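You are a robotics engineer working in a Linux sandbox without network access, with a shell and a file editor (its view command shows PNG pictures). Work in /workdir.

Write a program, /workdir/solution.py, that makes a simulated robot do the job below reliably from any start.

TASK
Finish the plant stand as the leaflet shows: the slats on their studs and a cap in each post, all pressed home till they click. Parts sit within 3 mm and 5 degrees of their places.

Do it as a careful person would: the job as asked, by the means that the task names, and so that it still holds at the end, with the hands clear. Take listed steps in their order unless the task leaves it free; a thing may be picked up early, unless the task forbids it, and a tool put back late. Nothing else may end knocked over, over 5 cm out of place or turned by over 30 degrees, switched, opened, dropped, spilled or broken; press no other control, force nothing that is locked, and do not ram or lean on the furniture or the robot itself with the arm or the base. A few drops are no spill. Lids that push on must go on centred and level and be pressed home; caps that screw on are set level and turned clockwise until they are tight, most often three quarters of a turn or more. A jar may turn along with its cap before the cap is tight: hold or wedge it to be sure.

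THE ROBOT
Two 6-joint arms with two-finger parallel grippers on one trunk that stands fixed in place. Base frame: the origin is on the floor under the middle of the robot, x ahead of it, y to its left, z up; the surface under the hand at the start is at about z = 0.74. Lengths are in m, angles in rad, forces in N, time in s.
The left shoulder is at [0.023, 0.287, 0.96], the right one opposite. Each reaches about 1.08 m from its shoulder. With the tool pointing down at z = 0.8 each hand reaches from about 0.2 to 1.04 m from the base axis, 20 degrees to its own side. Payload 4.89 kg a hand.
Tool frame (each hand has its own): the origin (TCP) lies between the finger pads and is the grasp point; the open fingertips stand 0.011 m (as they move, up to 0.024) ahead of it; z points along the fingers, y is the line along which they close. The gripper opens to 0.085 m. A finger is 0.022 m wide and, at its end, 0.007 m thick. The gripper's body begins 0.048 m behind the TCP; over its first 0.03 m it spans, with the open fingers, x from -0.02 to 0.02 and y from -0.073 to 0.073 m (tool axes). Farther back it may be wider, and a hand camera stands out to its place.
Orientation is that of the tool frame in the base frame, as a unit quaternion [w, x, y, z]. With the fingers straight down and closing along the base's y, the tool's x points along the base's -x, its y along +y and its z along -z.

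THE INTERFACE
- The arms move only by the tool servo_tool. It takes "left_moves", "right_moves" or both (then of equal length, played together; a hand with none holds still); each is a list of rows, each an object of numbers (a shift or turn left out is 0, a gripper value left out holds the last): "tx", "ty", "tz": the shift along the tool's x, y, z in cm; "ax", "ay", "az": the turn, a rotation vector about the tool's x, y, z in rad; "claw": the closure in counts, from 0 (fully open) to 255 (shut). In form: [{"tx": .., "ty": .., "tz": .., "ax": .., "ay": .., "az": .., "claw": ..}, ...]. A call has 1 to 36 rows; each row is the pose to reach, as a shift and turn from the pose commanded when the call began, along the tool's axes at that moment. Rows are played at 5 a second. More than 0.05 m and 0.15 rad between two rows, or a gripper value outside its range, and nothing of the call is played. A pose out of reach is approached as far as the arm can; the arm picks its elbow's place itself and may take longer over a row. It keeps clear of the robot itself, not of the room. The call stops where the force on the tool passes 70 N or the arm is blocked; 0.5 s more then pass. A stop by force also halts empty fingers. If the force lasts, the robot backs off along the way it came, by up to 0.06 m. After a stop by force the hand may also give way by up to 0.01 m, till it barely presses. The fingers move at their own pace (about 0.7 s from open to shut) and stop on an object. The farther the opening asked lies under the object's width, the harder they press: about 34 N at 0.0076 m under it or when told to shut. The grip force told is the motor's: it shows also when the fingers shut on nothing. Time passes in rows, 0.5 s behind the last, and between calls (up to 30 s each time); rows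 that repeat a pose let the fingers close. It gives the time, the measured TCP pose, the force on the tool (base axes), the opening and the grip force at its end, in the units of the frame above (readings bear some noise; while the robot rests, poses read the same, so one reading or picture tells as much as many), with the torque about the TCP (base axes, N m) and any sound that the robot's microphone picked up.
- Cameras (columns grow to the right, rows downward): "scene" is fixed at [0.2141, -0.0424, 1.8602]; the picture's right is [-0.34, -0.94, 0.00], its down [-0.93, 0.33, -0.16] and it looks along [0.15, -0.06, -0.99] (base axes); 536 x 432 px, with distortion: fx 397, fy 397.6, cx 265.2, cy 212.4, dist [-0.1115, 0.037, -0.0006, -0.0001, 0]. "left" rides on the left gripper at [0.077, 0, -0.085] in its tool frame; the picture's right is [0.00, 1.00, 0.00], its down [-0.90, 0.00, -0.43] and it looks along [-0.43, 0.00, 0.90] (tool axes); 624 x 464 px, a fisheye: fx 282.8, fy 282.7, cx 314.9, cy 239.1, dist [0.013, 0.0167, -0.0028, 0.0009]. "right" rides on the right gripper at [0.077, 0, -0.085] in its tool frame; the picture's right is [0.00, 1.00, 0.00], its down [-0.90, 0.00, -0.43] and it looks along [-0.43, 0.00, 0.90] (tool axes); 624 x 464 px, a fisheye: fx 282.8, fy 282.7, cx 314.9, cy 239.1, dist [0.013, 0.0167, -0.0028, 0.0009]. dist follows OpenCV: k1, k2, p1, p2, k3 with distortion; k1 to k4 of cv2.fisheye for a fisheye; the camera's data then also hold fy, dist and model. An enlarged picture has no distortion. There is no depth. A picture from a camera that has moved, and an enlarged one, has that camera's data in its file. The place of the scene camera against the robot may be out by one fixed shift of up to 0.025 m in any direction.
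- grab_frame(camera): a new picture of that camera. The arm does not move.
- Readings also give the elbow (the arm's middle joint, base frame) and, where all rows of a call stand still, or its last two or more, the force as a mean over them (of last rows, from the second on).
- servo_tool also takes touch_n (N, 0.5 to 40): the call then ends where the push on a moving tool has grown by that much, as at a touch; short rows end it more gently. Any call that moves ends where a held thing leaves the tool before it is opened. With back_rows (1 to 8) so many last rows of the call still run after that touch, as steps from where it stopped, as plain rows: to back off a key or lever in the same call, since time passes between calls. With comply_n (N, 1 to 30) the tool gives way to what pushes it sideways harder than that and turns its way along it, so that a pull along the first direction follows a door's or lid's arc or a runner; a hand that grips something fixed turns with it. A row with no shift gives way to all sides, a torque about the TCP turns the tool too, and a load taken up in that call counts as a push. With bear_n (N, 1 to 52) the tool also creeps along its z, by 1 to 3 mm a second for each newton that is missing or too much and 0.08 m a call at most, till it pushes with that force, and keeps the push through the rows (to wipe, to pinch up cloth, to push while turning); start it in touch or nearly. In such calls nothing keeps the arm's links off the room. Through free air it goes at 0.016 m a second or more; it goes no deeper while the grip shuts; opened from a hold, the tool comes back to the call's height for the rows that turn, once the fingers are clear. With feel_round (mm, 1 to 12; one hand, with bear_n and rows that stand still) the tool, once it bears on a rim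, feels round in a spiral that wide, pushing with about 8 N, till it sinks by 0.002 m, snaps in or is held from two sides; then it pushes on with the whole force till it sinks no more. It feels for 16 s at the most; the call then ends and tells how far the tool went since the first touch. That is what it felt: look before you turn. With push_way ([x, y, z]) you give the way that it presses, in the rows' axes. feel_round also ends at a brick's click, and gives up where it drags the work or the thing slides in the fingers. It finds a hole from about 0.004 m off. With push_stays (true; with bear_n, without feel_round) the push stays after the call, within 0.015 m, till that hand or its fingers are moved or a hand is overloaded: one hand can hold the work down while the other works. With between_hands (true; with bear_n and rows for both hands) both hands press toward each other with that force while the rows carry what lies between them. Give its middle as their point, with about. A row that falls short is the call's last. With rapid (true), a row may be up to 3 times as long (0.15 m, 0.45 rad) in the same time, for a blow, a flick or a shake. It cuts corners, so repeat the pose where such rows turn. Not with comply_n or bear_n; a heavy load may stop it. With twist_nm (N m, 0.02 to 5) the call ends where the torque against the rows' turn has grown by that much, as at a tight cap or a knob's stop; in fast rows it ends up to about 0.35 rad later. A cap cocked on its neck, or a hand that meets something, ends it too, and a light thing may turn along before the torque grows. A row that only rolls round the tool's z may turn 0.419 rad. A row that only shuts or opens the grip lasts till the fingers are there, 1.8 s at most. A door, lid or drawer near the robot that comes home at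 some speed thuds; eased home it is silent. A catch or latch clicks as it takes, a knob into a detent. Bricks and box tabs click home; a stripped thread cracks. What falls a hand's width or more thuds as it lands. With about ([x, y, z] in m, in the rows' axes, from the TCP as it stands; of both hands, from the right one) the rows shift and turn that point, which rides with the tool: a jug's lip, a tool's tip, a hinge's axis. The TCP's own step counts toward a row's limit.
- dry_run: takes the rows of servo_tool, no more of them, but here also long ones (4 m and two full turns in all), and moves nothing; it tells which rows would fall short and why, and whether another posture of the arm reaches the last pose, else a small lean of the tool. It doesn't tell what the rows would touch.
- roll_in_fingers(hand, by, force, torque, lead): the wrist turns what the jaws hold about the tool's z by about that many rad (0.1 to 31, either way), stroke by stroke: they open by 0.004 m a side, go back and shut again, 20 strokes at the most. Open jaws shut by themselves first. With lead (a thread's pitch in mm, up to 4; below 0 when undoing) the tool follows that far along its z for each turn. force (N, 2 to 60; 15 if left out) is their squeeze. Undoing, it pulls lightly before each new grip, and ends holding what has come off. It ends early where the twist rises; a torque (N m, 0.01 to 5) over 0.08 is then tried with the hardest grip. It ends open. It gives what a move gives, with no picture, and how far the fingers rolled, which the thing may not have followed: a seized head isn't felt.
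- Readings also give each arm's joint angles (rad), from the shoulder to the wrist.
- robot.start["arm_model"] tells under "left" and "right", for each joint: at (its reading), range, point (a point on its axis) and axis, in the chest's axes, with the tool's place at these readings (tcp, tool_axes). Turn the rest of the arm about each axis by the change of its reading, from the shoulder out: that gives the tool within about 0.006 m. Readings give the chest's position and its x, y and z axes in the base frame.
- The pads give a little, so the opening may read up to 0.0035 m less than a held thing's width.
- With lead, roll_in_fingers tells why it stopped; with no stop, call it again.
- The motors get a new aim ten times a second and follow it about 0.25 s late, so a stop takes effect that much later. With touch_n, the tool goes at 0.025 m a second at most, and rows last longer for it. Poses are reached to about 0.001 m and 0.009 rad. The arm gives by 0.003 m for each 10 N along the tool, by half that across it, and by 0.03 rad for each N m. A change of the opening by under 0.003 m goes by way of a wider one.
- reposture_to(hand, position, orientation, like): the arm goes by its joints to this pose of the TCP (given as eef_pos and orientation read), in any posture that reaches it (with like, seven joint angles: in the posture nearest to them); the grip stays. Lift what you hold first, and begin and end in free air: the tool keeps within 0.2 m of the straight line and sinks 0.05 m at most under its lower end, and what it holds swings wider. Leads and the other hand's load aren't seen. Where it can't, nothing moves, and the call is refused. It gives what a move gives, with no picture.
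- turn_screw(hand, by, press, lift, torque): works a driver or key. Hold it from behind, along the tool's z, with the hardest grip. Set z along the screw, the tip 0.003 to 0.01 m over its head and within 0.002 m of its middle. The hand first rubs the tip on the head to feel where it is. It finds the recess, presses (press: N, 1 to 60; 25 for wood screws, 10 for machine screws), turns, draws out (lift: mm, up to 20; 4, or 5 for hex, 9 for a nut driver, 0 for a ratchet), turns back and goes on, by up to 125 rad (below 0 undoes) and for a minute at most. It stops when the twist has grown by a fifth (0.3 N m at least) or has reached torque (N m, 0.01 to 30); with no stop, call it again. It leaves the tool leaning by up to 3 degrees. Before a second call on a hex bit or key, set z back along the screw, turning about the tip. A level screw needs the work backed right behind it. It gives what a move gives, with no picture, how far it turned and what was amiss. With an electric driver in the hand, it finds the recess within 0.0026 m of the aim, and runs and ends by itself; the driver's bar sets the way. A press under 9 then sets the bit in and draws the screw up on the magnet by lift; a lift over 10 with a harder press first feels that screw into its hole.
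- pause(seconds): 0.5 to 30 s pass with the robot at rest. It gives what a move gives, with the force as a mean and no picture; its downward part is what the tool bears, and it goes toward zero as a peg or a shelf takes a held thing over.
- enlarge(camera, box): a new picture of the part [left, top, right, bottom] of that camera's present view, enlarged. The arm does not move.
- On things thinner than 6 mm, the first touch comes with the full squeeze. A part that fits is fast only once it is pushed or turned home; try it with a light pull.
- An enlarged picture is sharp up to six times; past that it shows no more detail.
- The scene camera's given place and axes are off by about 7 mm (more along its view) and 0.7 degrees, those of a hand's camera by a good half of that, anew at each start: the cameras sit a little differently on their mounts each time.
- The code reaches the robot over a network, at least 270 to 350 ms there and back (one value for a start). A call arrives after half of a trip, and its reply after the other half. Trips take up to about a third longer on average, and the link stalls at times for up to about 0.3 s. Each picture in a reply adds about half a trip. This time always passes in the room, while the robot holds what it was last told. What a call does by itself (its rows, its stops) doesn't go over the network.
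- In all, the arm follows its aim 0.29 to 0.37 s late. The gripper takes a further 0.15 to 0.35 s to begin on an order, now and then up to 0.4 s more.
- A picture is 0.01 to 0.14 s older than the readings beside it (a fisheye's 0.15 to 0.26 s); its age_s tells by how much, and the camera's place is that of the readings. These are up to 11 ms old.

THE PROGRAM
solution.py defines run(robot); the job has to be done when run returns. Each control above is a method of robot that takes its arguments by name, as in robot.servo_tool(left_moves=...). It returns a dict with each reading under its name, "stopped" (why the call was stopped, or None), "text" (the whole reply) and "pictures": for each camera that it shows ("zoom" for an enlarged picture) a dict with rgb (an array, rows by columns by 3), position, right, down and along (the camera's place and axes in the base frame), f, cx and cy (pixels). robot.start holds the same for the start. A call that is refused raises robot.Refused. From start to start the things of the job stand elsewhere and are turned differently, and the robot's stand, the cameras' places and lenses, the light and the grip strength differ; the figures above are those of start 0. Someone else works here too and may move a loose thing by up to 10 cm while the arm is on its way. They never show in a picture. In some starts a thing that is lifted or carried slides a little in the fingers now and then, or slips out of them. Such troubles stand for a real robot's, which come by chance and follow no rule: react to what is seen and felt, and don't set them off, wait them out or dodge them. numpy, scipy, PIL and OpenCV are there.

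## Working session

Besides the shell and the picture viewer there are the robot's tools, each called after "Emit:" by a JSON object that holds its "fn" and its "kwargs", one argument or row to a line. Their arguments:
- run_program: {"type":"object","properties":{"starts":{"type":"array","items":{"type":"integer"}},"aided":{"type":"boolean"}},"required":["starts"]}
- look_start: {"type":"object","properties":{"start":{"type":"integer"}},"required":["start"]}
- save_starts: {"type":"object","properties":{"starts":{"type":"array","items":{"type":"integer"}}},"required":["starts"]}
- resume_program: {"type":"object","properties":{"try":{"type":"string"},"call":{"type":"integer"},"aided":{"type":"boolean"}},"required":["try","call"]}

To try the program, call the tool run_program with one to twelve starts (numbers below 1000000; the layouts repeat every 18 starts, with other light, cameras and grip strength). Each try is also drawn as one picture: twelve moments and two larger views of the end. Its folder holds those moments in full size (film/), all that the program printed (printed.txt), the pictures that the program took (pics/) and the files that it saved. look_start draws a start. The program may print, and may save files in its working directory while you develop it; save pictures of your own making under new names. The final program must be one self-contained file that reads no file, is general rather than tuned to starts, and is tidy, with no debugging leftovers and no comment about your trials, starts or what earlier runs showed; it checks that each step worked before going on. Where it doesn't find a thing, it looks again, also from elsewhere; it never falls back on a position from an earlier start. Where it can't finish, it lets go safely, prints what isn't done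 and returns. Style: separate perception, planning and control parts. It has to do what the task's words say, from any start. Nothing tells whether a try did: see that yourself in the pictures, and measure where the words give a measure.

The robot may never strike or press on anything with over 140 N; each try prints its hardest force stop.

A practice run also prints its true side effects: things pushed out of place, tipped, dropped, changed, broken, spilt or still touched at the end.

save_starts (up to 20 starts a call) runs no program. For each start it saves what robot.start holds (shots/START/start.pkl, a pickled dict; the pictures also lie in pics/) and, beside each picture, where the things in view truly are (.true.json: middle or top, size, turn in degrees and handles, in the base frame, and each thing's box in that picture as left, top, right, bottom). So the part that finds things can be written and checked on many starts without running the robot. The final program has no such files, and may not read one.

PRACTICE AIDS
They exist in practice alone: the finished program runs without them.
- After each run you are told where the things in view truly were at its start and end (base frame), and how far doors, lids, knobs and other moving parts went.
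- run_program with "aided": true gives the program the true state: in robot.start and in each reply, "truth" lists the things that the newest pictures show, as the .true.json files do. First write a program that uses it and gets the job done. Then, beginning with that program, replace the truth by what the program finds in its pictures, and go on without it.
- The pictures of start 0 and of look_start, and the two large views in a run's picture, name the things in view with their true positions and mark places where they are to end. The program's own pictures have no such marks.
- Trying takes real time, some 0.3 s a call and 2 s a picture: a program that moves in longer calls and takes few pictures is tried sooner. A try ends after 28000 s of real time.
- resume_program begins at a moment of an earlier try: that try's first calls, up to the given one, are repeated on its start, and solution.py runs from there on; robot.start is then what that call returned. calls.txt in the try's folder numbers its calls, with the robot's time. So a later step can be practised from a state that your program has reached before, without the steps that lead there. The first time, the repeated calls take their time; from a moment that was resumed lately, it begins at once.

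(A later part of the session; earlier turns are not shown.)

```bash
cd /workdir; wc -l src/*.py dev/*.py | tail -50; cat dev/build.sh; cat src/p1.py
```

```text
   385 src/p1.py
   662 src/p2.py
   387 src/p3.py
   149 src/p4.py
   425 src/p5.py
  2008 dev/_all.py
    28 dev/b1.py
     3 dev/b2.py
    18 dev/b3.py
    20 dev/b4.py
    16 dev/b5.py
    12 dev/b6.py
    15 dev/b7.py
    42 dev/b8.py
    58 dev/ba1.py
    34 dev/ba2.py
    59 dev/base.py
    23 dev/c1.py
     8 dev/c2.py
    14 dev/c3.py
    26 dev/col.py
    20 dev/collect.py
    20 dev/e1.py
    19 dev/e2.py
    34 dev/e3.py
    41 dev/e4.py
     9 dev/h2.py
    29 dev/h3.py
    14 dev/h4.py
    23 dev/h5.py
     9 dev/h6.py
    13 dev/h7.py
    24 dev/held.py
    86 dev/hook.py
    11 dev/l.py
    79 dev/lib.py
    15 dev/pp.py
    18 dev/r1.py
    26 dev/replay.py
    19 dev/t1.py
    17 dev/t2.py
    17 dev/t3.py
    14 dev/t4.py
    47 dev/t5.py
    12 dev/t6.py
    16 dev/t7.py
    29 dev/t8.py
    12 dev/t9.py
     7 dev/tile.py
  5072 total
#!/bin/bash
cd /workdir
if [ "$1" = final ]; then cat src/p?.py > solution.py; else cat src/p?.py dev/hook.py $2 | sed "s/^_LIMIT = 9999/_LIMIT = ${1:-800}/" > solution.py; fi
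python3 -c "import ast;ast.parse(open('solution.py').read())"; wc -l solution.py
"""Finish the two-step plant stand: three slats on the low step, three on the high step, then six caps.

The file has five parts: shapes (geometry and the measures of the kit), perception (pictures to poses),
planning (reach, clearance, viewpoints, grasps), control (the two hands) and the job that ties them together.
Lengths are in metres and angles in radians; a pose is a 4 x 4 matrix in the base frame.
"""
import contextlib
import copy
import functools
import itertools
import math
from dataclasses import dataclass

import cv2
import numpy as np
from scipy import ndimage
from scipy.optimize import least_squares, linear_sum_assignment
from scipy.spatial.transform import Rotation

# =====================================================================================================
# Shapes
# =====================================================================================================

X, Y, Z = np.eye(3)
CORNER_SIGNS = np.array(list(itertools.product((-1.0, 1.0), repeat=3)))


def make_pose(rotation=None, position=(0.0, 0.0, 0.0)):
    pose = np.eye(4)
    if rotation is not None:
        pose[:3, :3] = rotation
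    pose[:3, 3] = position
    return pose


def shift(x=0.0, y=0.0, z=0.0):
    return make_pose(position=(x, y, z))


def turn(axis, angle=1.0):
    return make_pose(cv2.Rodrigues(np.asarray(axis, float) * angle)[0])


def inverse(pose):
    return make_pose(pose[:3, :3].T, -pose[:3, :3].T @ pose[:3, 3])


def transform(pose, points):
    return np.asarray(points, float) @ pose[:3, :3].T + pose[:3, 3]


def unit(vectors):
    return vectors / (np.linalg.norm(vectors, axis=-1, keepdims=True) + 1e-12)


def rotation_vector(rotation):
    return Rotation.from_matrix(rotation).as_rotvec()


def nudged(pose, step):
    """The pose shifted by step[:3] and turned by step[3:], both in its own axes."""
    return pose @ shift(*step[:3]) @ turn(step[3:])


def difference(pose, other):
    """The step that `nudged` needs to take `pose` to `other`."""
    relative = inverse(pose) @ other
    return np.concatenate([relative[:3, 3], rotation_vector(relative[:3, :3])])


def distance(pose, other):
    return float(np.linalg.norm(pose[:3, 3] - other[:3, 3]))


def angle_between(a, b):
    return math.acos(max(-1.0, min(1.0, float(a @ b))))


def turn_between(pose, other):
    return float(np.linalg.norm(difference(pose, other)[3:]))


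def straight(start, goal, longest, widest):
    """Evenly spaced poses after `start` up to `goal`, at most so far and so many radians apart."""
    step = difference(start, goal)
    count = max(1, math.ceil(np.linalg.norm(step[:3]) / longest), math.ceil(np.linalg.norm(step[3:]) / widest))
    return [nudged(start, step * (index + 1) / count) for index in range(count)]


class Boxes:
    """A set of oriented boxes, each with a margin of room that it asks for."""

    def __init__(self, centres=(), halves=(), axes=None, margins=0.0):
        self.centres = np.array(centres, float).reshape(-1, 3)
        self.halves = np.array(halves, float).reshape(-1, 3)
        count = len(self.centres)
        self.axes = np.broadcast_to(np.eye(3) if axes is None else axes, (count, 3, 3))
        self.margins = np.broadcast_to(margins, (count,))

    @classmethod
    def spanning(cls, limits, margins=0.0):
        """From rows of (x from, x to, y from, y to, z from, z to)."""
        limits = np.array(limits, float).reshape(-1, 3, 2)
        return cls(limits.mean(2), np.ptp(limits, axis=2) / 2, margins=margins)

    @classmethod
    def joined(cls, sets):
        sets = [cls(), *sets]
        return cls(*(np.concatenate([getattr(one, field) for one in sets])
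                     for field in ("centres", "halves", "axes", "margins")))

    def __len__(self):
        return len(self.centres)

    def __getitem__(self, index):
        return Boxes(self.centres[index], self.halves[index], self.axes[index], self.margins[index])

    def __add__(self, other):
        return Boxes.joined([self, other])

    def at(self, pose):
        return Boxes(transform(pose, self.centres), self.halves, pose[:3, :3] @ self.axes, self.margins)

    def grown(self, amount):
        return Boxes(self.centres, self.halves + amount, self.axes, self.margins)

    def asking(self, margins):
        return Boxes(self.centres, self.halves, self.axes, margins)

    def corners(self):
        return self.centres[:, None] + (CORNER_SIGNS * self.halves[:, None]) @ self.axes.transpose(0, 2, 1)

    def crossed_by(self, origin, points, beyond=1.0):
        """For each point: does the ray from the origin meet a box within `beyond` times the way to the point?"""
        start = np.einsum("bi,bij->bj", origin - self.centres, self.axes)[:, None]
        way = (points - origin) @ self.axes
        way = np.where(np.abs(way) < 1e-12, 1e-12, way)
        first, second = (-self.halves[:, None] - start) / way, (self.halves[:, None] - start) / way
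        enter, leave = np.minimum(first, second).max(2), np.maximum(first, second).min(2)
        return ((enter < leave) & (leave > 0) & (enter < beyond)).any(0)

    def gap_to(self, other, enough=0.03):
        """The least room between the two sets beyond their margins (separating axes), up to `enough`."""
        offset = other.centres[None] - self.centres[:, None]
        margin = self.margins[:, None] + other.margins[None]
        local = np.abs(np.einsum("abi,bij->abj", offset, other.axes)) - other.halves
        rough = np.linalg.norm(np.maximum(local, 0), axis=2) - np.linalg.norm(self.halves, axis=1)[:, None]
        i, j = np.nonzero(rough - margin < enough)
        if not len(i):
            return enough
        mine, theirs = self.axes[i].transpose(0, 2, 1), other.axes[j].transpose(0, 2, 1)
        skew = np.cross(mine[:, :, None], theirs[:, None]).reshape(-1, 9, 3)
        normals = np.concatenate([mine, theirs, unit(skew + 1e-7)], axis=1)
        extent = (np.abs(normals @ self.axes[i]) @ self.halves[i][:, :, None]
                  + np.abs(normals @ other.axes[j]) @ other.halves[j][:, :, None])
        gaps = (np.abs(normals @ offset[i, j][:, :, None]) - extent)[:, :, 0].max(1) - margin[i, j]
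        return min(enough, float(gaps.min()))


# ----- The kit. The stand's origin is the middle of its foot; x runs along the slats, +y toward the low step.

BENCH_HEIGHT = 0.74
BOARD_THICKNESS = 0.01
HALF_SPAN = 0.095
POST_HALF, OPENING_HALF, BAR_HALF = 0.0125, 0.0105, 0.01
LOW_RAIL_TOP, HIGH_RAIL_TOP, CROSSBAR_TOP = 0.065, 0.125, 0.04
STUD_HEIGHT = 0.012
STUD_PLACES = (0.0375, 0.1325, 0.085)
RING_RADIUS = 0.0065
POST_TOPS = np.array([(side * HALF_SPAN, y, top) for y, top in ((0.17, 0.087), (0.0, 0.147), (-0.17, 0.147))
                      for side in (1, -1)])


def _bars(xs, ys, top, along):
    half = [BAR_HALF] * 3
    half[along] = HALF_SPAN - POST_HALF if along == 0 else 0.085 - POST_HALF
    centres = [(x, y, top - BAR_HALF) for x in xs for y in ys]
    return Boxes(centres, [half] * len(centres))


POSTS = Boxes(POST_TOPS * (1, 1, 0.5), [(POST_HALF, POST_HALF, top / 2) for top in POST_TOPS[:, 2]])
LOW_RAILS = _bars((-HALF_SPAN, HALF_SPAN), (0.085,), LOW_RAIL_TOP, along=1)
HIGH_RAILS = _bars((-HALF_SPAN, HALF_SPAN), (-0.085,), HIGH_RAIL_TOP, along=1)
CROSSBARS = _bars((0.0,), (-0.17, 0.0, 0.17), CROSSBAR_TOP, along=0)
STAND = Boxes.joined([POSTS, LOW_RAILS, HIGH_RAILS, CROSSBARS])
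STUDS = Boxes.spanning([(x - 0.003, x + 0.003, way * y - 0.003, way * y + 0.003, top, top + STUD_HEIGHT)
                        for way, top in ((1, LOW_RAIL_TOP), (-1, HIGH_RAIL_TOP))
                        for y in STUD_PLACES for x in (-HALF_SPAN, HALF_SPAN)])


@dataclass(frozen=True, eq=False)
class Kind:
    """A kind of part. Its origin is where it is gripped; z points up when it is mounted."""
    name: str
    colour: str
    tint: str
    shape: Boxes
    rounding: tuple      # radius of each box's edges
    symmetry: int        # alike after 1/symmetry of a turn about z
    engagement: float    # how far it travels from first entering to home
    let_go_at: float     # how far short of home the fingers leave it, to stay clear of its neighbours

    @property
    def top(self):
        return self.shape.halves[0, 2]

    def alike(self, pose):
        return [pose @ turn(Z, 2 * math.pi * k / self.symmetry) for k in range(self.symmetry)]


SLAT = Kind("slat", "wood", "ruddy", Boxes([(0, 0, 0)], [(0.108, 0.015, 0.0075)]), (0.0005,), 2, STUD_HEIGHT, 0.007)
CAP_LAYERS = ((0.0125, -0.0045, 0.0045), (0.0103, -0.0145, -0.003), (0.0088, -0.0175, -0.0125))
CAP_SHAPE = Boxes.spanning([(-half, half, -half, half, low, high) for half, low, high in CAP_LAYERS])
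CAP = Kind("cap", "black", "dull", CAP_SHAPE, (0.0022, 0.0003, 0.0003), 4, 0.013, 0.0)
CAP_LYING = math.radians(77)


@dataclass(eq=False)
class Part:
    kind: Kind
    pose: np.ndarray
    agreement: float = 0.0     # how well the latest pictures bore the pose out
    failures: int = 0

    def boxes(self):
        return self.kind.shape.at(self.pose)


@dataclass(eq=False)
class Seat:
    """Where a part belongs, in the stand's axes."""
    name: str
    kind: Kind
    place: np.ndarray
    post: int = -1
    filled: bool = False
    pressed: bool = False
    clicked: bool = False
    attempts: int = 0


def leaflet_seats():
    """The twelve seats in the leaflet's order."""
    seats = [Seat(f"{level} slat {number + 1}", SLAT, shift(0, way * y, top + SLAT.top))
             for level, way, top in (("low", 1, LOW_RAIL_TOP), ("high", -1, HIGH_RAIL_TOP))
             for number, y in enumerate(STUD_PLACES)]
    return seats + [Seat(f"cap {post + 1}", CAP, shift(*top) @ shift(z=CAP.top), post)
                    for post, top in enumerate(POST_TOPS)]


def resting(kind, rotation, x, y, support):
    """The pose of a part that rests with this rotation on a level support."""
    return shift(x, y, support - kind.shape.at(rotation).corners()[..., 2].min()) @ rotation


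# ----- The work place, in the axes of the parts board's top.

BOARD = Boxes.spanning([(-0.165, 0.165, -0.41, 0.41, -BOARD_THICKNESS, 0)])
BENCH = Boxes.spanning([(-1, 1, -1.5, 1.5, -0.5, -BOARD_THICKNESS)])
LEAFLET_AND_WALL = Boxes.spanning([(0.17 + 0.025 * k, 1, -1.5, 1.5, -0.1, 0.04 + 0.047 * k) for k in range(6)]
                                  + [(0.42, 1, -1.5, 1.5, -0.1, 1.5)])
CLUTTER_HEIGHT = 0.055
TRUNK = Boxes.spanning([(-0.2, 0.16, -0.58, 0.58, 0.5, 0.8), (-0.11, -0.045, -0.03, 0.03, 0.8, 2)], margins=0.004)


@dataclass
class Surroundings:
    """What can hide a thing from a camera, and what has the thing's colour and so spoils it even from behind."""
    screens: Boxes = Boxes()
    alike: Boxes = Boxes()

    def blocking(self, eye):
        """All of it as screens: what is alike is shrunk toward the eye, where it covers the same rays."""
        alike = self.alike
        return self.screens + Boxes(eye + 0.1 * (alike.centres - eye), 0.1 * alike.halves, alike.axes)


class Scene:
    """What is known of the stand, its seats and the loose parts."""

    def __init__(self, stand):
        self.stand = self.board = stand
        self.bench_limits = np.array([[-1.0, 1.0], [-1.5, 1.5]])
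        self.clear_stretch = np.array([-0.49, 0.49])
        self.seats, self.parts = leaflet_seats(), []

    def inside_bench(self, points):
        """How far inside the bench's edges the points are."""
        local = transform(inverse(self.board), points)[..., :2]
        return np.minimum(local - self.bench_limits[:, 0], self.bench_limits[:, 1] - local).min(-1)

    def off_bench(self):
        """Thin slabs, level with the bench, through which one looks past it at the floor."""
        (near, far), (right, left) = self.bench_limits
        spans = ((-2, near, -2, 2), (far, 2, -2, 2), (-2, 2, -2, right), (-2, 2, left, 2))
        return Boxes.spanning([(*span, -BOARD_THICKNESS - 0.001, -BOARD_THICKNESS) for span in spans]).at(self.board)

    def surroundings(self, kind, without=None):
        alike = [part.boxes() for part in self.loose_parts(kind) if part is not without]
        alike += [self.seated(seat) for seat in self.seats if seat.kind is kind and seat.filled]
        if kind is CAP:
            alike.append(self.off_bench())
        return Surroundings(self.assembly() + self.loose(without), Boxes.joined(alike).grown(0.0015))

    def supports(self):
        return self.board[2, 3], self.board[2, 3] - BOARD_THICKNESS

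    def loose_parts(self, kind):
        return [part for part in self.parts if part.kind is kind]

    def empty_seats(self, kind):
        return [seat for seat in self.seats if seat.kind is kind and not seat.filled]

    def open_posts(self):
        return [seat.post for seat in self.empty_seats(CAP)]

    def seated(self, seat):
        return seat.kind.shape.at(self.stand @ seat.place)

    def mounted(self):
        return Boxes.joined([self.seated(seat) for seat in self.seats if seat.filled])

    def assembly(self):
        return (STAND.at(self.stand) + self.mounted()).asking(0.0005)

    def loose(self, without=None):
        return Boxes.joined([part.boxes() for part in self.parts if part is not without]).asking(0.002)

    def add(self, part):
        """Take in a loose part. The bench is taken to be clear of other things as far out as parts have lain."""
        self.parts.append(part)
        if part.agreement > 0:
            along = transform(inverse(self.board), part.boxes().corners())[..., 1].ravel()
            places = [*self.clear_stretch, *along - 0.05, *along + 0.05]
            self.clear_stretch = np.array([min(places), max(places)])

    def obstacles(self, without=None):
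        """All that a hand must miss."""
        ends = zip((self.bench_limits[1, 0], self.clear_stretch[1]), (self.clear_stretch[0], self.bench_limits[1, 1]))
        clutter = Boxes.spanning([(-0.25, 1, near, far, -0.1, CLUTTER_HEIGHT) for near, far in ends if near < far])
        room = (BOARD.grown((0.003, 0.003, 0)) + BENCH).asking(0.001) + LEAFLET_AND_WALL + clutter
        return Boxes.joined([room.at(self.board), TRUNK, self.assembly(), STUDS.at(self.stand), self.loose(without)])


# ----- The hand, in the tool's axes.

FULL_OPENING = 0.085
PAD_HALF_WIDTH = 0.011
CAMERA_MOUNT = make_pose(np.array([Y, unit(np.array([-0.903, 0, -0.43])), unit(np.array([-0.43, 0, 0.903]))]).T,
                         (0.077, 0, -0.085))
HAND_BODY = Boxes.spanning([(-0.02, 0.02, -0.045, 0.045, -0.1, -0.048),
                            (-0.014, 0.014, -0.072, 0.072, -0.096, -0.064),
                            (-0.04, 0.04, -0.04, 0.04, -0.2, -0.095),
                            (-0.056, -0.028, -0.02, 0.02, -0.122, -0.08)], margins=0.005)
CAMERA_BODY = Boxes.spanning([(0.066, 0.104, -0.018, 0.018, -0.115, -0.077),
                              (0.035, 0.07, -0.008, 0.008, -0.128, -0.098)], margins=0.006)


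def fingertip(opening):
    """How far the fingertips stand ahead of the TCP."""
    return math.sqrt(0.0572 ** 2 - (opening / 2 - 0.005) ** 2) - 0.0327


@functools.lru_cache(maxsize=64)
def fingers(opening):
    """Pad, back, joint and outer link of both fingers."""
    inner, tip = opening / 2, fingertip(opening)
    finger = Boxes.spanning([(-PAD_HALF_WIDTH, PAD_HALF_WIDTH, inner, inner + 0.007, tip - 0.038, tip),
                             (-0.008, 0.008, inner + 0.007, inner + 0.0145, tip - 0.04, tip - 0.0065),
                             (-0.0195, 0.0195, inner - 0.002, inner + 0.03, -0.05, tip - 0.037)], margins=(0, 0, 0.002))
    knuckle, joint = np.array([0, 0.064, -0.07]), np.array([0, inner + 0.029, tip - 0.046])
    along = unit(joint - knuckle)
    finger += Boxes([(knuckle + joint) / 2], [(0.014, 0.008, np.linalg.norm(joint - knuckle) / 2 + 0.007)],
                    np.array([X, np.cross(along, X), along]).T, margins=0.002)
    return finger + finger.at(turn(Z, math.pi))


def hand_shape(*openings):
    return Boxes.joined([HAND_BODY, CAMERA_BODY, *map(fingers, openings)])


def blind_spots(opening, leeway=0.0015):
    """What of the hand stands in its own camera's picture."""
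    return fingers(opening).grown(leeway) + Boxes.spanning([(-0.02, 0.02, -0.085, 0.085, -0.1, -0.052)])
```

```bash
cd /workdir; cat src/p5.py
```

```text
# =====================================================================================================
# The job
# =====================================================================================================

ATTEMPTS = 12
ROOMS = (0.014, 0.007, 0.002)
PUSH_IN = 16.0
PRESSES = (20.0, 30.0, 40.0)
SEARCH_STEPS = [(0, 0), (0, 0), (1.5, 0), (-1.5, 0), (0, 1.5), (0, -1.5), (3, 0), (-3, 0)]


def ring(centre, radius):
    return centre + radius * np.array([X, Y, -X, -Y])


class Job:
    def __init__(self, robot):
        self.link = Link(robot)
        self.hands = {side: Hand(self.link, side) for side in ("left", "right")}
        self.scene, self.active = None, self.hands["left"]
        self.fallen, self.not_found, self.stand_in_doubt, self.pops = [], set(), False, 0

    # ----- Getting about

    def other(self, hand):
        return self.hands["left" if hand.side == "right" else "right"]

    def planner(self, hand, without=None, beside=None):
        """A planner for one hand, with the other one parked or else at the pose `beside`."""
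        arm = self.other(hand).arm
        obstacles = self.scene.obstacles(without) + arm.shape(arm.parking if beside is None else beside)
        return Planner(hand.side, hand.arm, self.scene, obstacles)

    def park(self, hand):
        if distance(hand.pose, hand.arm.parking) > 0.02:
            self.go(hand, hand.arm.parking)

    def go(self, hand, goal, opening=None):
        planner = self.planner(hand, beside=self.other(hand).pose)
        paths = (planner.route(hand.pose, goal, hand.gear(opening), bool(hand.load), room) for room in ROOMS)
        path = next(filter(None, paths), None)
        if path is None:
            raise Setback(f"there is no free way for the {hand.side} hand")
        self.active = hand
        hand.follow(path, opening)

    def travel(self, hand, goal, opening=None):
        self.park(self.other(hand))
        self.go(hand, goal, opening)

    # ----- Looking

    def look(self, target, reach, radius=None, earlier=(), hand=None, vary_roll=False):
        """Take a picture of the target from a new place, with this hand or the one that suits best."""
        options = []
        for one in [hand] if hand else self.hands.values():
            opening = None if one.load else FULL_OPENING
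            places = self.planner(one).viewpoints(target, reach, one.gear(opening), one.pose, earlier, vary_roll)
            options += [(cost + 0.25 * (one is not self.active), one, pose, opening) for cost, pose in places]
        for _, one, pose, opening in sorted(options, key=lambda option: option[0])[:12]:
            if self.planner(one).route(one.pose, pose, one.gear(opening)):
                self.travel(one, pose, opening)
                return one.picture(None if radius is None else ring(target, radius))
        raise Setback("there is no place to look from")

    def look_around(self, target, reach, count=2, hand=None):
        views = []
        for _ in range(count):
            views.append(self.look(target, reach, earlier=views, hand=hand))
        return views

    def find_stand(self):
        """Find the stand in the first pictures, or else in more pictures from high above the bench."""
        views = [View(self.link.robot.start["pictures"]["scene"])] + [hand.first_view for hand in self.hands.values()]
        for x, y in (0.45, 0.3), (0.65, 0.3), (0.45, 0.45), (None, None):
            stand, score = find_stand(views)
            if score > 0.45:
                self.scene = Scene(stand)
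                return
            if x:
                for hand, way in zip(self.hands.values(), (1, -1)):
                    hand.move(shift(x, way * y, 1.15) @ FINGERS_DOWN, step=0.04)
                views = [hand.picture() for hand in self.hands.values()]
                views.append(View(self.link.call("grab_frame", camera="scene")["pictures"]["scene"]))
        raise Setback("the stand is not to be seen")

    def find_stand_again(self, hand):
        """Find the stand near where it was, with one hand's camera; gives the views."""
        scene = self.scene
        views = self.look_around(transform(scene.stand, 0.1 * Z), 0.36, hand=hand)
        for half, cell, yaws in (0.15, 0.005, np.arange(-45, 46, 3)), (0.015, 0.002, np.arange(-3, 3.1, 0.5)):
            stand, score = search_stand(views, scene.stand, half, cell, np.radians(yaws))
            if score < 0.35:
                raise Setback("the stand is not to be seen")
            scene.stand = stand
        return views

    def confirm_stand(self, hand, view, trusted):
        """Correct the stand's pose by a picture or, failing that, by enlargements of the posts in it."""
        scene = self.scene
        if relocate_stand(scene, [view], trusted):
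            return
        tops = transform(scene.stand, POST_TOPS[scene.open_posts()])
        tops = tops[view.contains(view.project(tops), border=15) & ~view.blind.crossed_by(view.origin, tops)]
        if not relocate_stand(scene, [view] + [hand.picture(ring(top, 0.03)) for top in tops], trusted):
            self.stand_in_doubt = True
            raise Setback("the stand's posts are not where they were")

    def settle_doubt(self):
        """Find the stand anew, and any part that has got into a seat by itself."""
        scene = self.scene
        views = self.find_stand_again(self.active)
        for post in scene.open_posts()[:3]:
            views += self.look_around(transform(scene.stand, POST_TOPS[post]), 0.2)
        relocate_stand(scene, views[2:])
        for seat in scene.empty_seats(CAP):
            seat.filled = has_dropped_in(scene, seat, views)
        self.stand_in_doubt = False

    def calibrate(self, hand):
        """Measure how the hand's camera sits on its mount, by the stand's posts; gives the views."""
        scene = self.scene
        for _ in range(3):
            views = self.find_stand_again(hand)
            near = math.copysign(0.085, transform(inverse(scene.stand), hand.arm.shoulder)[1])
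            for y, reach in (near, 0.2), (near, 0.28), (near, 0.2), (-near, 0.24), (0, 0.2):
                views.append(self.look(transform(scene.stand, (0, y, 0.125)), reach, 0.14, views, hand, vary_roll=True))
            for stray in 0.025, 0.006:
                found = [sight_posts(view, scene.stand, scene.open_posts(), stray=stray) for view in views]
                if sum(map(bool, found)) < 6:
                    break
                scene.stand, hand.mount_error, typical = calibrate(sum(found, []), scene.stand)
                for view in views:
                    view.pose = nudged(view.reported, hand.mount_error)
            else:
                if typical < 0.3:
                    return views
        raise Setback(f"the {hand.side} camera's pictures do not agree")

    def get_bearings(self):
        self.find_stand()
        scene, views = self.scene, []
        for hand in self.hands.values():
            views += self.calibrate(hand)
        scene.board = scene.stand
        for x, y in (-0.08, -0.33), (-0.17, 0), (-0.08, 0.33):
            views += self.look_around(transform(scene.board, (x, y, 0)), 0.32)
        scene.board = find_board(views, scene.stand)
        scene.bench_limits = find_bench_limits(views, scene.board)
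        update_parts(scene, views, scene.board[:3, 3], 0.3, 0.6)

    def search_near(self, kind, place, thorough):
        """Look for parts around a place; tells whether one more of this kind is known afterwards."""
        scene = self.scene

        def known():
            return sum(part.agreement > 0 for part in scene.loose_parts(kind)) - len(scene.empty_seats(kind))

        before, target = known(), np.array([*place[:2], scene.board[2, 3] + 0.04])
        views = self.look_around(target, 0.3, count=4 if thorough else 2)
        update_parts(scene, views, target, 0.25, 0.25)
        for seat in scene.empty_seats(kind) if thorough else ():
            seat.filled = known() <= before and has_dropped_in(scene, seat, views)
        if thorough and known() <= before:
            doubtful = [part for part in scene.parts if part.agreement == 0]
            scene.parts = [part for part in scene.parts if part.agreement > 0]
            find_fallen(scene, kind, views, target)
            for part in doubtful:
                admit(scene, part)
        return known() > before or any(part.agreement == part.failures == 0 for part in scene.loose_parts(kind))

    def search(self, kind):
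        """Go over the whole work place for a part, first briefly and then from all sides."""
        places = [(x, y, 0) for x, way in ((-0.12, 1), (0.06, -1)) for y in way * np.array([0.42, 0.14, -0.14, -0.42])]
        for thorough, place in itertools.product((False, True), places):
            with contextlib.suppress(Setback):
                if self.search_near(kind, transform(self.scene.board, place), thorough):
                    return
        self.not_found.add(kind)

    def inspect(self, part):
        """Measure a part and what lies around it from close by; tells whether it was where it was thought."""
        scene, target, views = self.scene, part.boxes().centres.mean(0), []
        reach, radius = (0.24, 0.15) if part.kind is SLAT else (0.19, 0.11)
        for count in range(1, 5):
            views.append(self.look(target, reach, radius, views))
            if count > 1 and measure_part(scene, part, views).agreement > CONVINCING:
                break
        part.agreement = 0
        update_parts(scene, views, target, 0.2, 0.2)
        return part.agreement > 0 and np.linalg.norm(part.pose[:3, 3] - target) < 0.03

    # ----- Handling a part

    def pick(self, hand, plan):
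        part, grasp, scene = plan.part, plan.grasp, self.scene
        self.travel(hand, backed(part.pose @ grasp.tool, APPROACH), plan.opening)
        view = hand.picture(None if part.kind is SLAT else ring(part.pose[:3, 3], 0.035))
        fit = fit_part(part.kind, part.pose, [view], [0.003, 0.003, 0.0001, 0.001, 0.001, 0.03],
                       scene.surroundings(part.kind, part), spans=(0.002, 0.0012, 0.0012), axes=np.eye(3))
        if fit.edges >= FEWEST_EDGES:
            if fit.agreement < 0.35 or distance(fit.pose, part.pose) > 0.004:
                raise Setback(f"the {part.kind.name} is no longer where it was")
            part.pose = fit.pose
        tool = part.pose @ grasp.tool
        hand.settle(backed(tool, APPROACH), 0.001)
        if hand.feel(tool, step=0.004) > 0.0025:
            raise Setback(f"the fingers met something on their way to the {part.kind.name}")
        hand.set_opening(0)
        off = difference(tool, hand.pose)
        hand.load = Load(part, grasp.tool @ shift(off[0], 0, off[2]) @ turn(Y, off[4]), grasp.width)
        if hand.holds():
            scene.parts.remove(part)
            if hand.feel(shift(z=LIFT) @ hand.pose, force=8, step=0.005) < 0.005:
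                return
            hand.feel(tool)
            scene.add(part)
        hand.load = None
        hand.set_opening(plan.opening)
        raise Setback(f"the {part.kind.name} was not gripped squarely or does not come free")

    def put_down(self, hand, goal):
        load = hand.load
        self.travel(hand, shift(z=LIFT) @ goal @ load.grip)
        hand.settle(shift(z=LIFT) @ goal @ load.grip, 0.001)
        hand.feel(shift(z=-0.002) @ goal @ load.grip, force=3, step=0.002)
        self.release(hand)

    def release(self, hand):
        load = hand.load
        load.part.pose = hand.pose @ inverse(load.grip)
        self.scene.add(load.part)
        hand.let_go(3 * RELEASE)
        hand.move(backed(hand.pose, LIFT), step=0.005)

    def aim(self, hand, seat, goal):
        """Hold the part over its seat and measure both in one picture; gives the part's pose at home."""
        scene, load = self.scene, hand.load

        def home():
            return min(seat.kind.alike(scene.stand @ seat.place), key=lambda pose: turn_between(pose, goal))

        for _ in range(4):
            overhead = entry_and_overhead(seat.kind, home(), load.grip, scene.stand)[1]
            self.travel(hand, overhead)
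            both = load.boxes().at(hand.pose).grown(0.006) + seat.kind.shape.at(home()).grown(0.008)
            view = hand.picture(None if seat.kind is SLAT else both.corners().reshape(-1, 3))
            fit = measure_held(seat.kind, hand.pose @ inverse(load.grip), hand.pose, view, hand.opening)
            if fit.agreement > 0.45:
                load.grip = inverse(fit.pose) @ hand.pose
            self.confirm_stand(hand, view, trusted=0.0025 if seat.kind is SLAT else 0.012)
            if distance(entry_and_overhead(seat.kind, home(), load.grip, scene.stand)[1], overhead) < 0.012:
                return home()
        raise Setback(f"the seat of {seat.name} cannot be made out")

    def insert(self, hand, seat, goal):
        """Lower the held part onto its studs or push it into its post, and let go."""
        load, kind = hand.load, seat.kind
        for step in SEARCH_STEPS:
            goal = self.aim(hand, seat, goal)
            if self.planner(hand).way_in(kind, shift(z=0.003) @ goal, load.grip, load.width, True, math.inf) is None:
                raise Setback(f"the {kind.name} cannot be set in as it is held")
            aimed = shift(*hand.pose[:3, :2] @ step / 1000 * (1, 1, 0)) @ goal
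            entry = entry_and_overhead(kind, aimed, load.grip, self.scene.stand)[0]
            hand.move(shift(z=0.006) @ entry, step=0.01)
            hand.settle(shift(z=0.003) @ entry, 0.0007 if kind is SLAT else 0.0004)
            snaps, tool = self.link.count("snap"), shift(z=kind.let_go_at) @ aimed @ load.grip
            short = hand.feel(tool, step=0.002)
            if kind is CAP and short < 0.007 and self.link.count("snap") == snaps:
                hand.feel(shift(z=-short - 0.006) @ hand.pose, force=PUSH_IN, step=0.0015)
                short = hand.pose[2, 3] - tool[2, 3]
            seat.clicked = self.link.count("snap") > snaps
            if seat.clicked or short < 0.5 * (kind.engagement - kind.let_go_at):
                hand.let_go(RELEASE)
                seat.filled = True
                hand.move(shift(z=0.016) @ backed(hand.pose, 0.008), step=0.005)
                return
            overlong = short + kind.let_go_at - kind.engagement
            if 0.0015 < overlong < 0.008:
                load.grip = inverse(goal) @ shift(z=overlong) @ goal @ load.grip
            hand.move(shift(z=max(0.005, 0.005 - overlong)) @ hand.pose, step=0.004)
        raise Setback(f"{seat.name} does not go in")

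    def press(self, seat):
        """Press a part home with the shut fingertips, harder until it has clicked, and check its height by touch."""
        top = transform(self.scene.stand @ seat.place, seat.kind.top * Z)
        for hand in self.active, self.other(self.active):
            pose = self.planner(hand).pressing(top, hand.pose)
            if pose is not None:
                break
        else:
            raise Setback(f"{seat.name} cannot be reached to press it")
        self.travel(hand, shift(z=0.02) @ pose, opening=0)
        hand.set_opening(0)
        hand.settle(shift(z=0.02) @ pose, 0.001)
        snaps = self.link.count("snap")
        height = 0.003 + hand.feel(shift(z=0.003) @ pose, step=0.004)
        for force in PRESSES if height < seat.kind.engagement - 0.003 else ():
            hand.feel(shift(z=pose[2, 3] - hand.pose[2, 3] - 0.008 - force / 2000) @ hand.pose, force, step=0.002)
            height = hand.pose[2, 3] - pose[2, 3]
            seat.clicked |= self.link.count("snap") > snaps
            if seat.clicked or height < -0.004:
                break
        hand.move(shift(z=0.02) @ pose, step=0.008)
        if abs(height) > 0.003:
            seat.filled = seat.clicked = False
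            self.fallen.append((seat.kind, top))
            raise Setback(f"{seat.name} stands {1000 * height:.0f} mm off its height")
        seat.pressed = True

    # ----- After a setback

    def recover(self):
        """Get the hand off whatever it is near, and empty."""
        hand = self.active
        for _ in range(3):
            if hand.load and not hand.holds():
                self.fallen.append((hand.load.part.kind, hand.pose[:3, 3]))
                hand.load = None
            try:
                if self.planner(hand).gap(hand.pose, hand.gear()) < 0.012:
                    hand.move(shift(z=0.008) @ backed(hand.pose, 0.025), step=0.006)
                if hand.load:
                    self.set_aside(hand)
                return
            except Setback as setback:
                print(setback)
        if hand.load:
            hand.feel(shift(z=min(self.scene.supports()) - hand.pose[2, 3]) @ hand.pose, force=3)
            self.release(hand)

    def set_aside(self, hand):
        load, planner = hand.load, self.planner(hand)
        tilts = [tilt for tilt, _, _ in ways_to_lay(load.part.kind)]
        for tilt in (tilt for tilt in tilts if lean(tilt @ load.grip) < 1.05):
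            for goal in itertools.chain(*free_places(self.scene, load.part, tilt, hand.pose)):
                above = planner.way_in(load.part.kind, goal, load.grip, load.width, False)
                if above is not None and planner.route(hand.pose, above, hand.gear()):
                    return self.put_down(hand, goal)
        raise Setback(f"there is no place to lay the {load.part.kind.name} down")

    def find_what_fell(self):
        """Look for each part that has fallen, which is then the first to be taken up."""
        while self.fallen:
            kind, place = self.fallen.pop()
            known = list(self.scene.parts)
            if not self.search_near(kind, place, thorough=True):
                self.search(kind)
            for part in self.scene.parts:
                part.failures -= part not in known

    # ----- The steps of the leaflet

    def advance(self, seat):
        """Bring one part a move nearer to the seat."""
        scene = self.scene
        if not scene.loose_parts(seat.kind) and seat.kind not in self.not_found:
            self.search(seat.kind)
        for part in [] if seat.filled else parts_for(scene, seat)[:1]:
            part.failures += 1
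            if not self.inspect(part):
                return
            plan = plan_transfer([self.planner(hand, without=part) for hand in self.hands.values()], part, seat)
            if plan is None:
                raise Setback(f"there is no way to take that {part.kind.name}")
            hand = self.hands[plan.side]
            self.pick(hand, plan)
            if plan.seat:
                self.insert(hand, seat, plan.goal)
            else:
                self.put_down(hand, plan.goal)
                part.failures = -1

    def next_seat(self):
        """The first seat that is not done. Once a part has been heard to pop loose, all are pressed again."""
        if self.link.count("pop") > self.pops:
            self.pops = self.link.count("pop")
            for seat in self.scene.seats:
                seat.pressed = False
        return next((seat for seat in self.scene.seats
                     if not seat.pressed and seat.attempts < ATTEMPTS + 3 * seat.filled), None)

    def finish(self):
        self.get_bearings()
        while seat := self.next_seat():
            seat.attempts += 1
            try:
                if self.stand_in_doubt:
                    self.settle_doubt()
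                self.find_what_fell()
                if seat.filled:
                    self.press(seat)
                else:
                    self.advance(seat)
            except Setback as setback:
                print(f"{seat.name}: {setback}")
                self.recover()

    def withdraw(self):
        for hand in self.active, self.other(self.active):
            try:
                self.park(hand)
            except Setback as setback:
                print(setback)

    def report(self):
        seats = self.scene.seats if self.scene else leaflet_seats()
        faults = {"Not mounted": [seat for seat in seats if not seat.filled],
                  "Mounted, but not pressed home": [seat for seat in seats if seat.filled and not seat.pressed],
                  "Pressed, but not heard to click": [seat for seat in seats if seat.pressed and not seat.clicked]}
        lines = [f"{fault}: {', '.join(seat.name for seat in which)}" for fault, which in faults.items() if which]
        print("\n".join(lines) or "All slats and caps have clicked home.")


def run(robot):
    job = Job(robot)
    try:
        job.finish()
    except Setback as setback:
        print(f"The job stops: {setback}")
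    if job.scene:
        job.withdraw()
    job.report()
```

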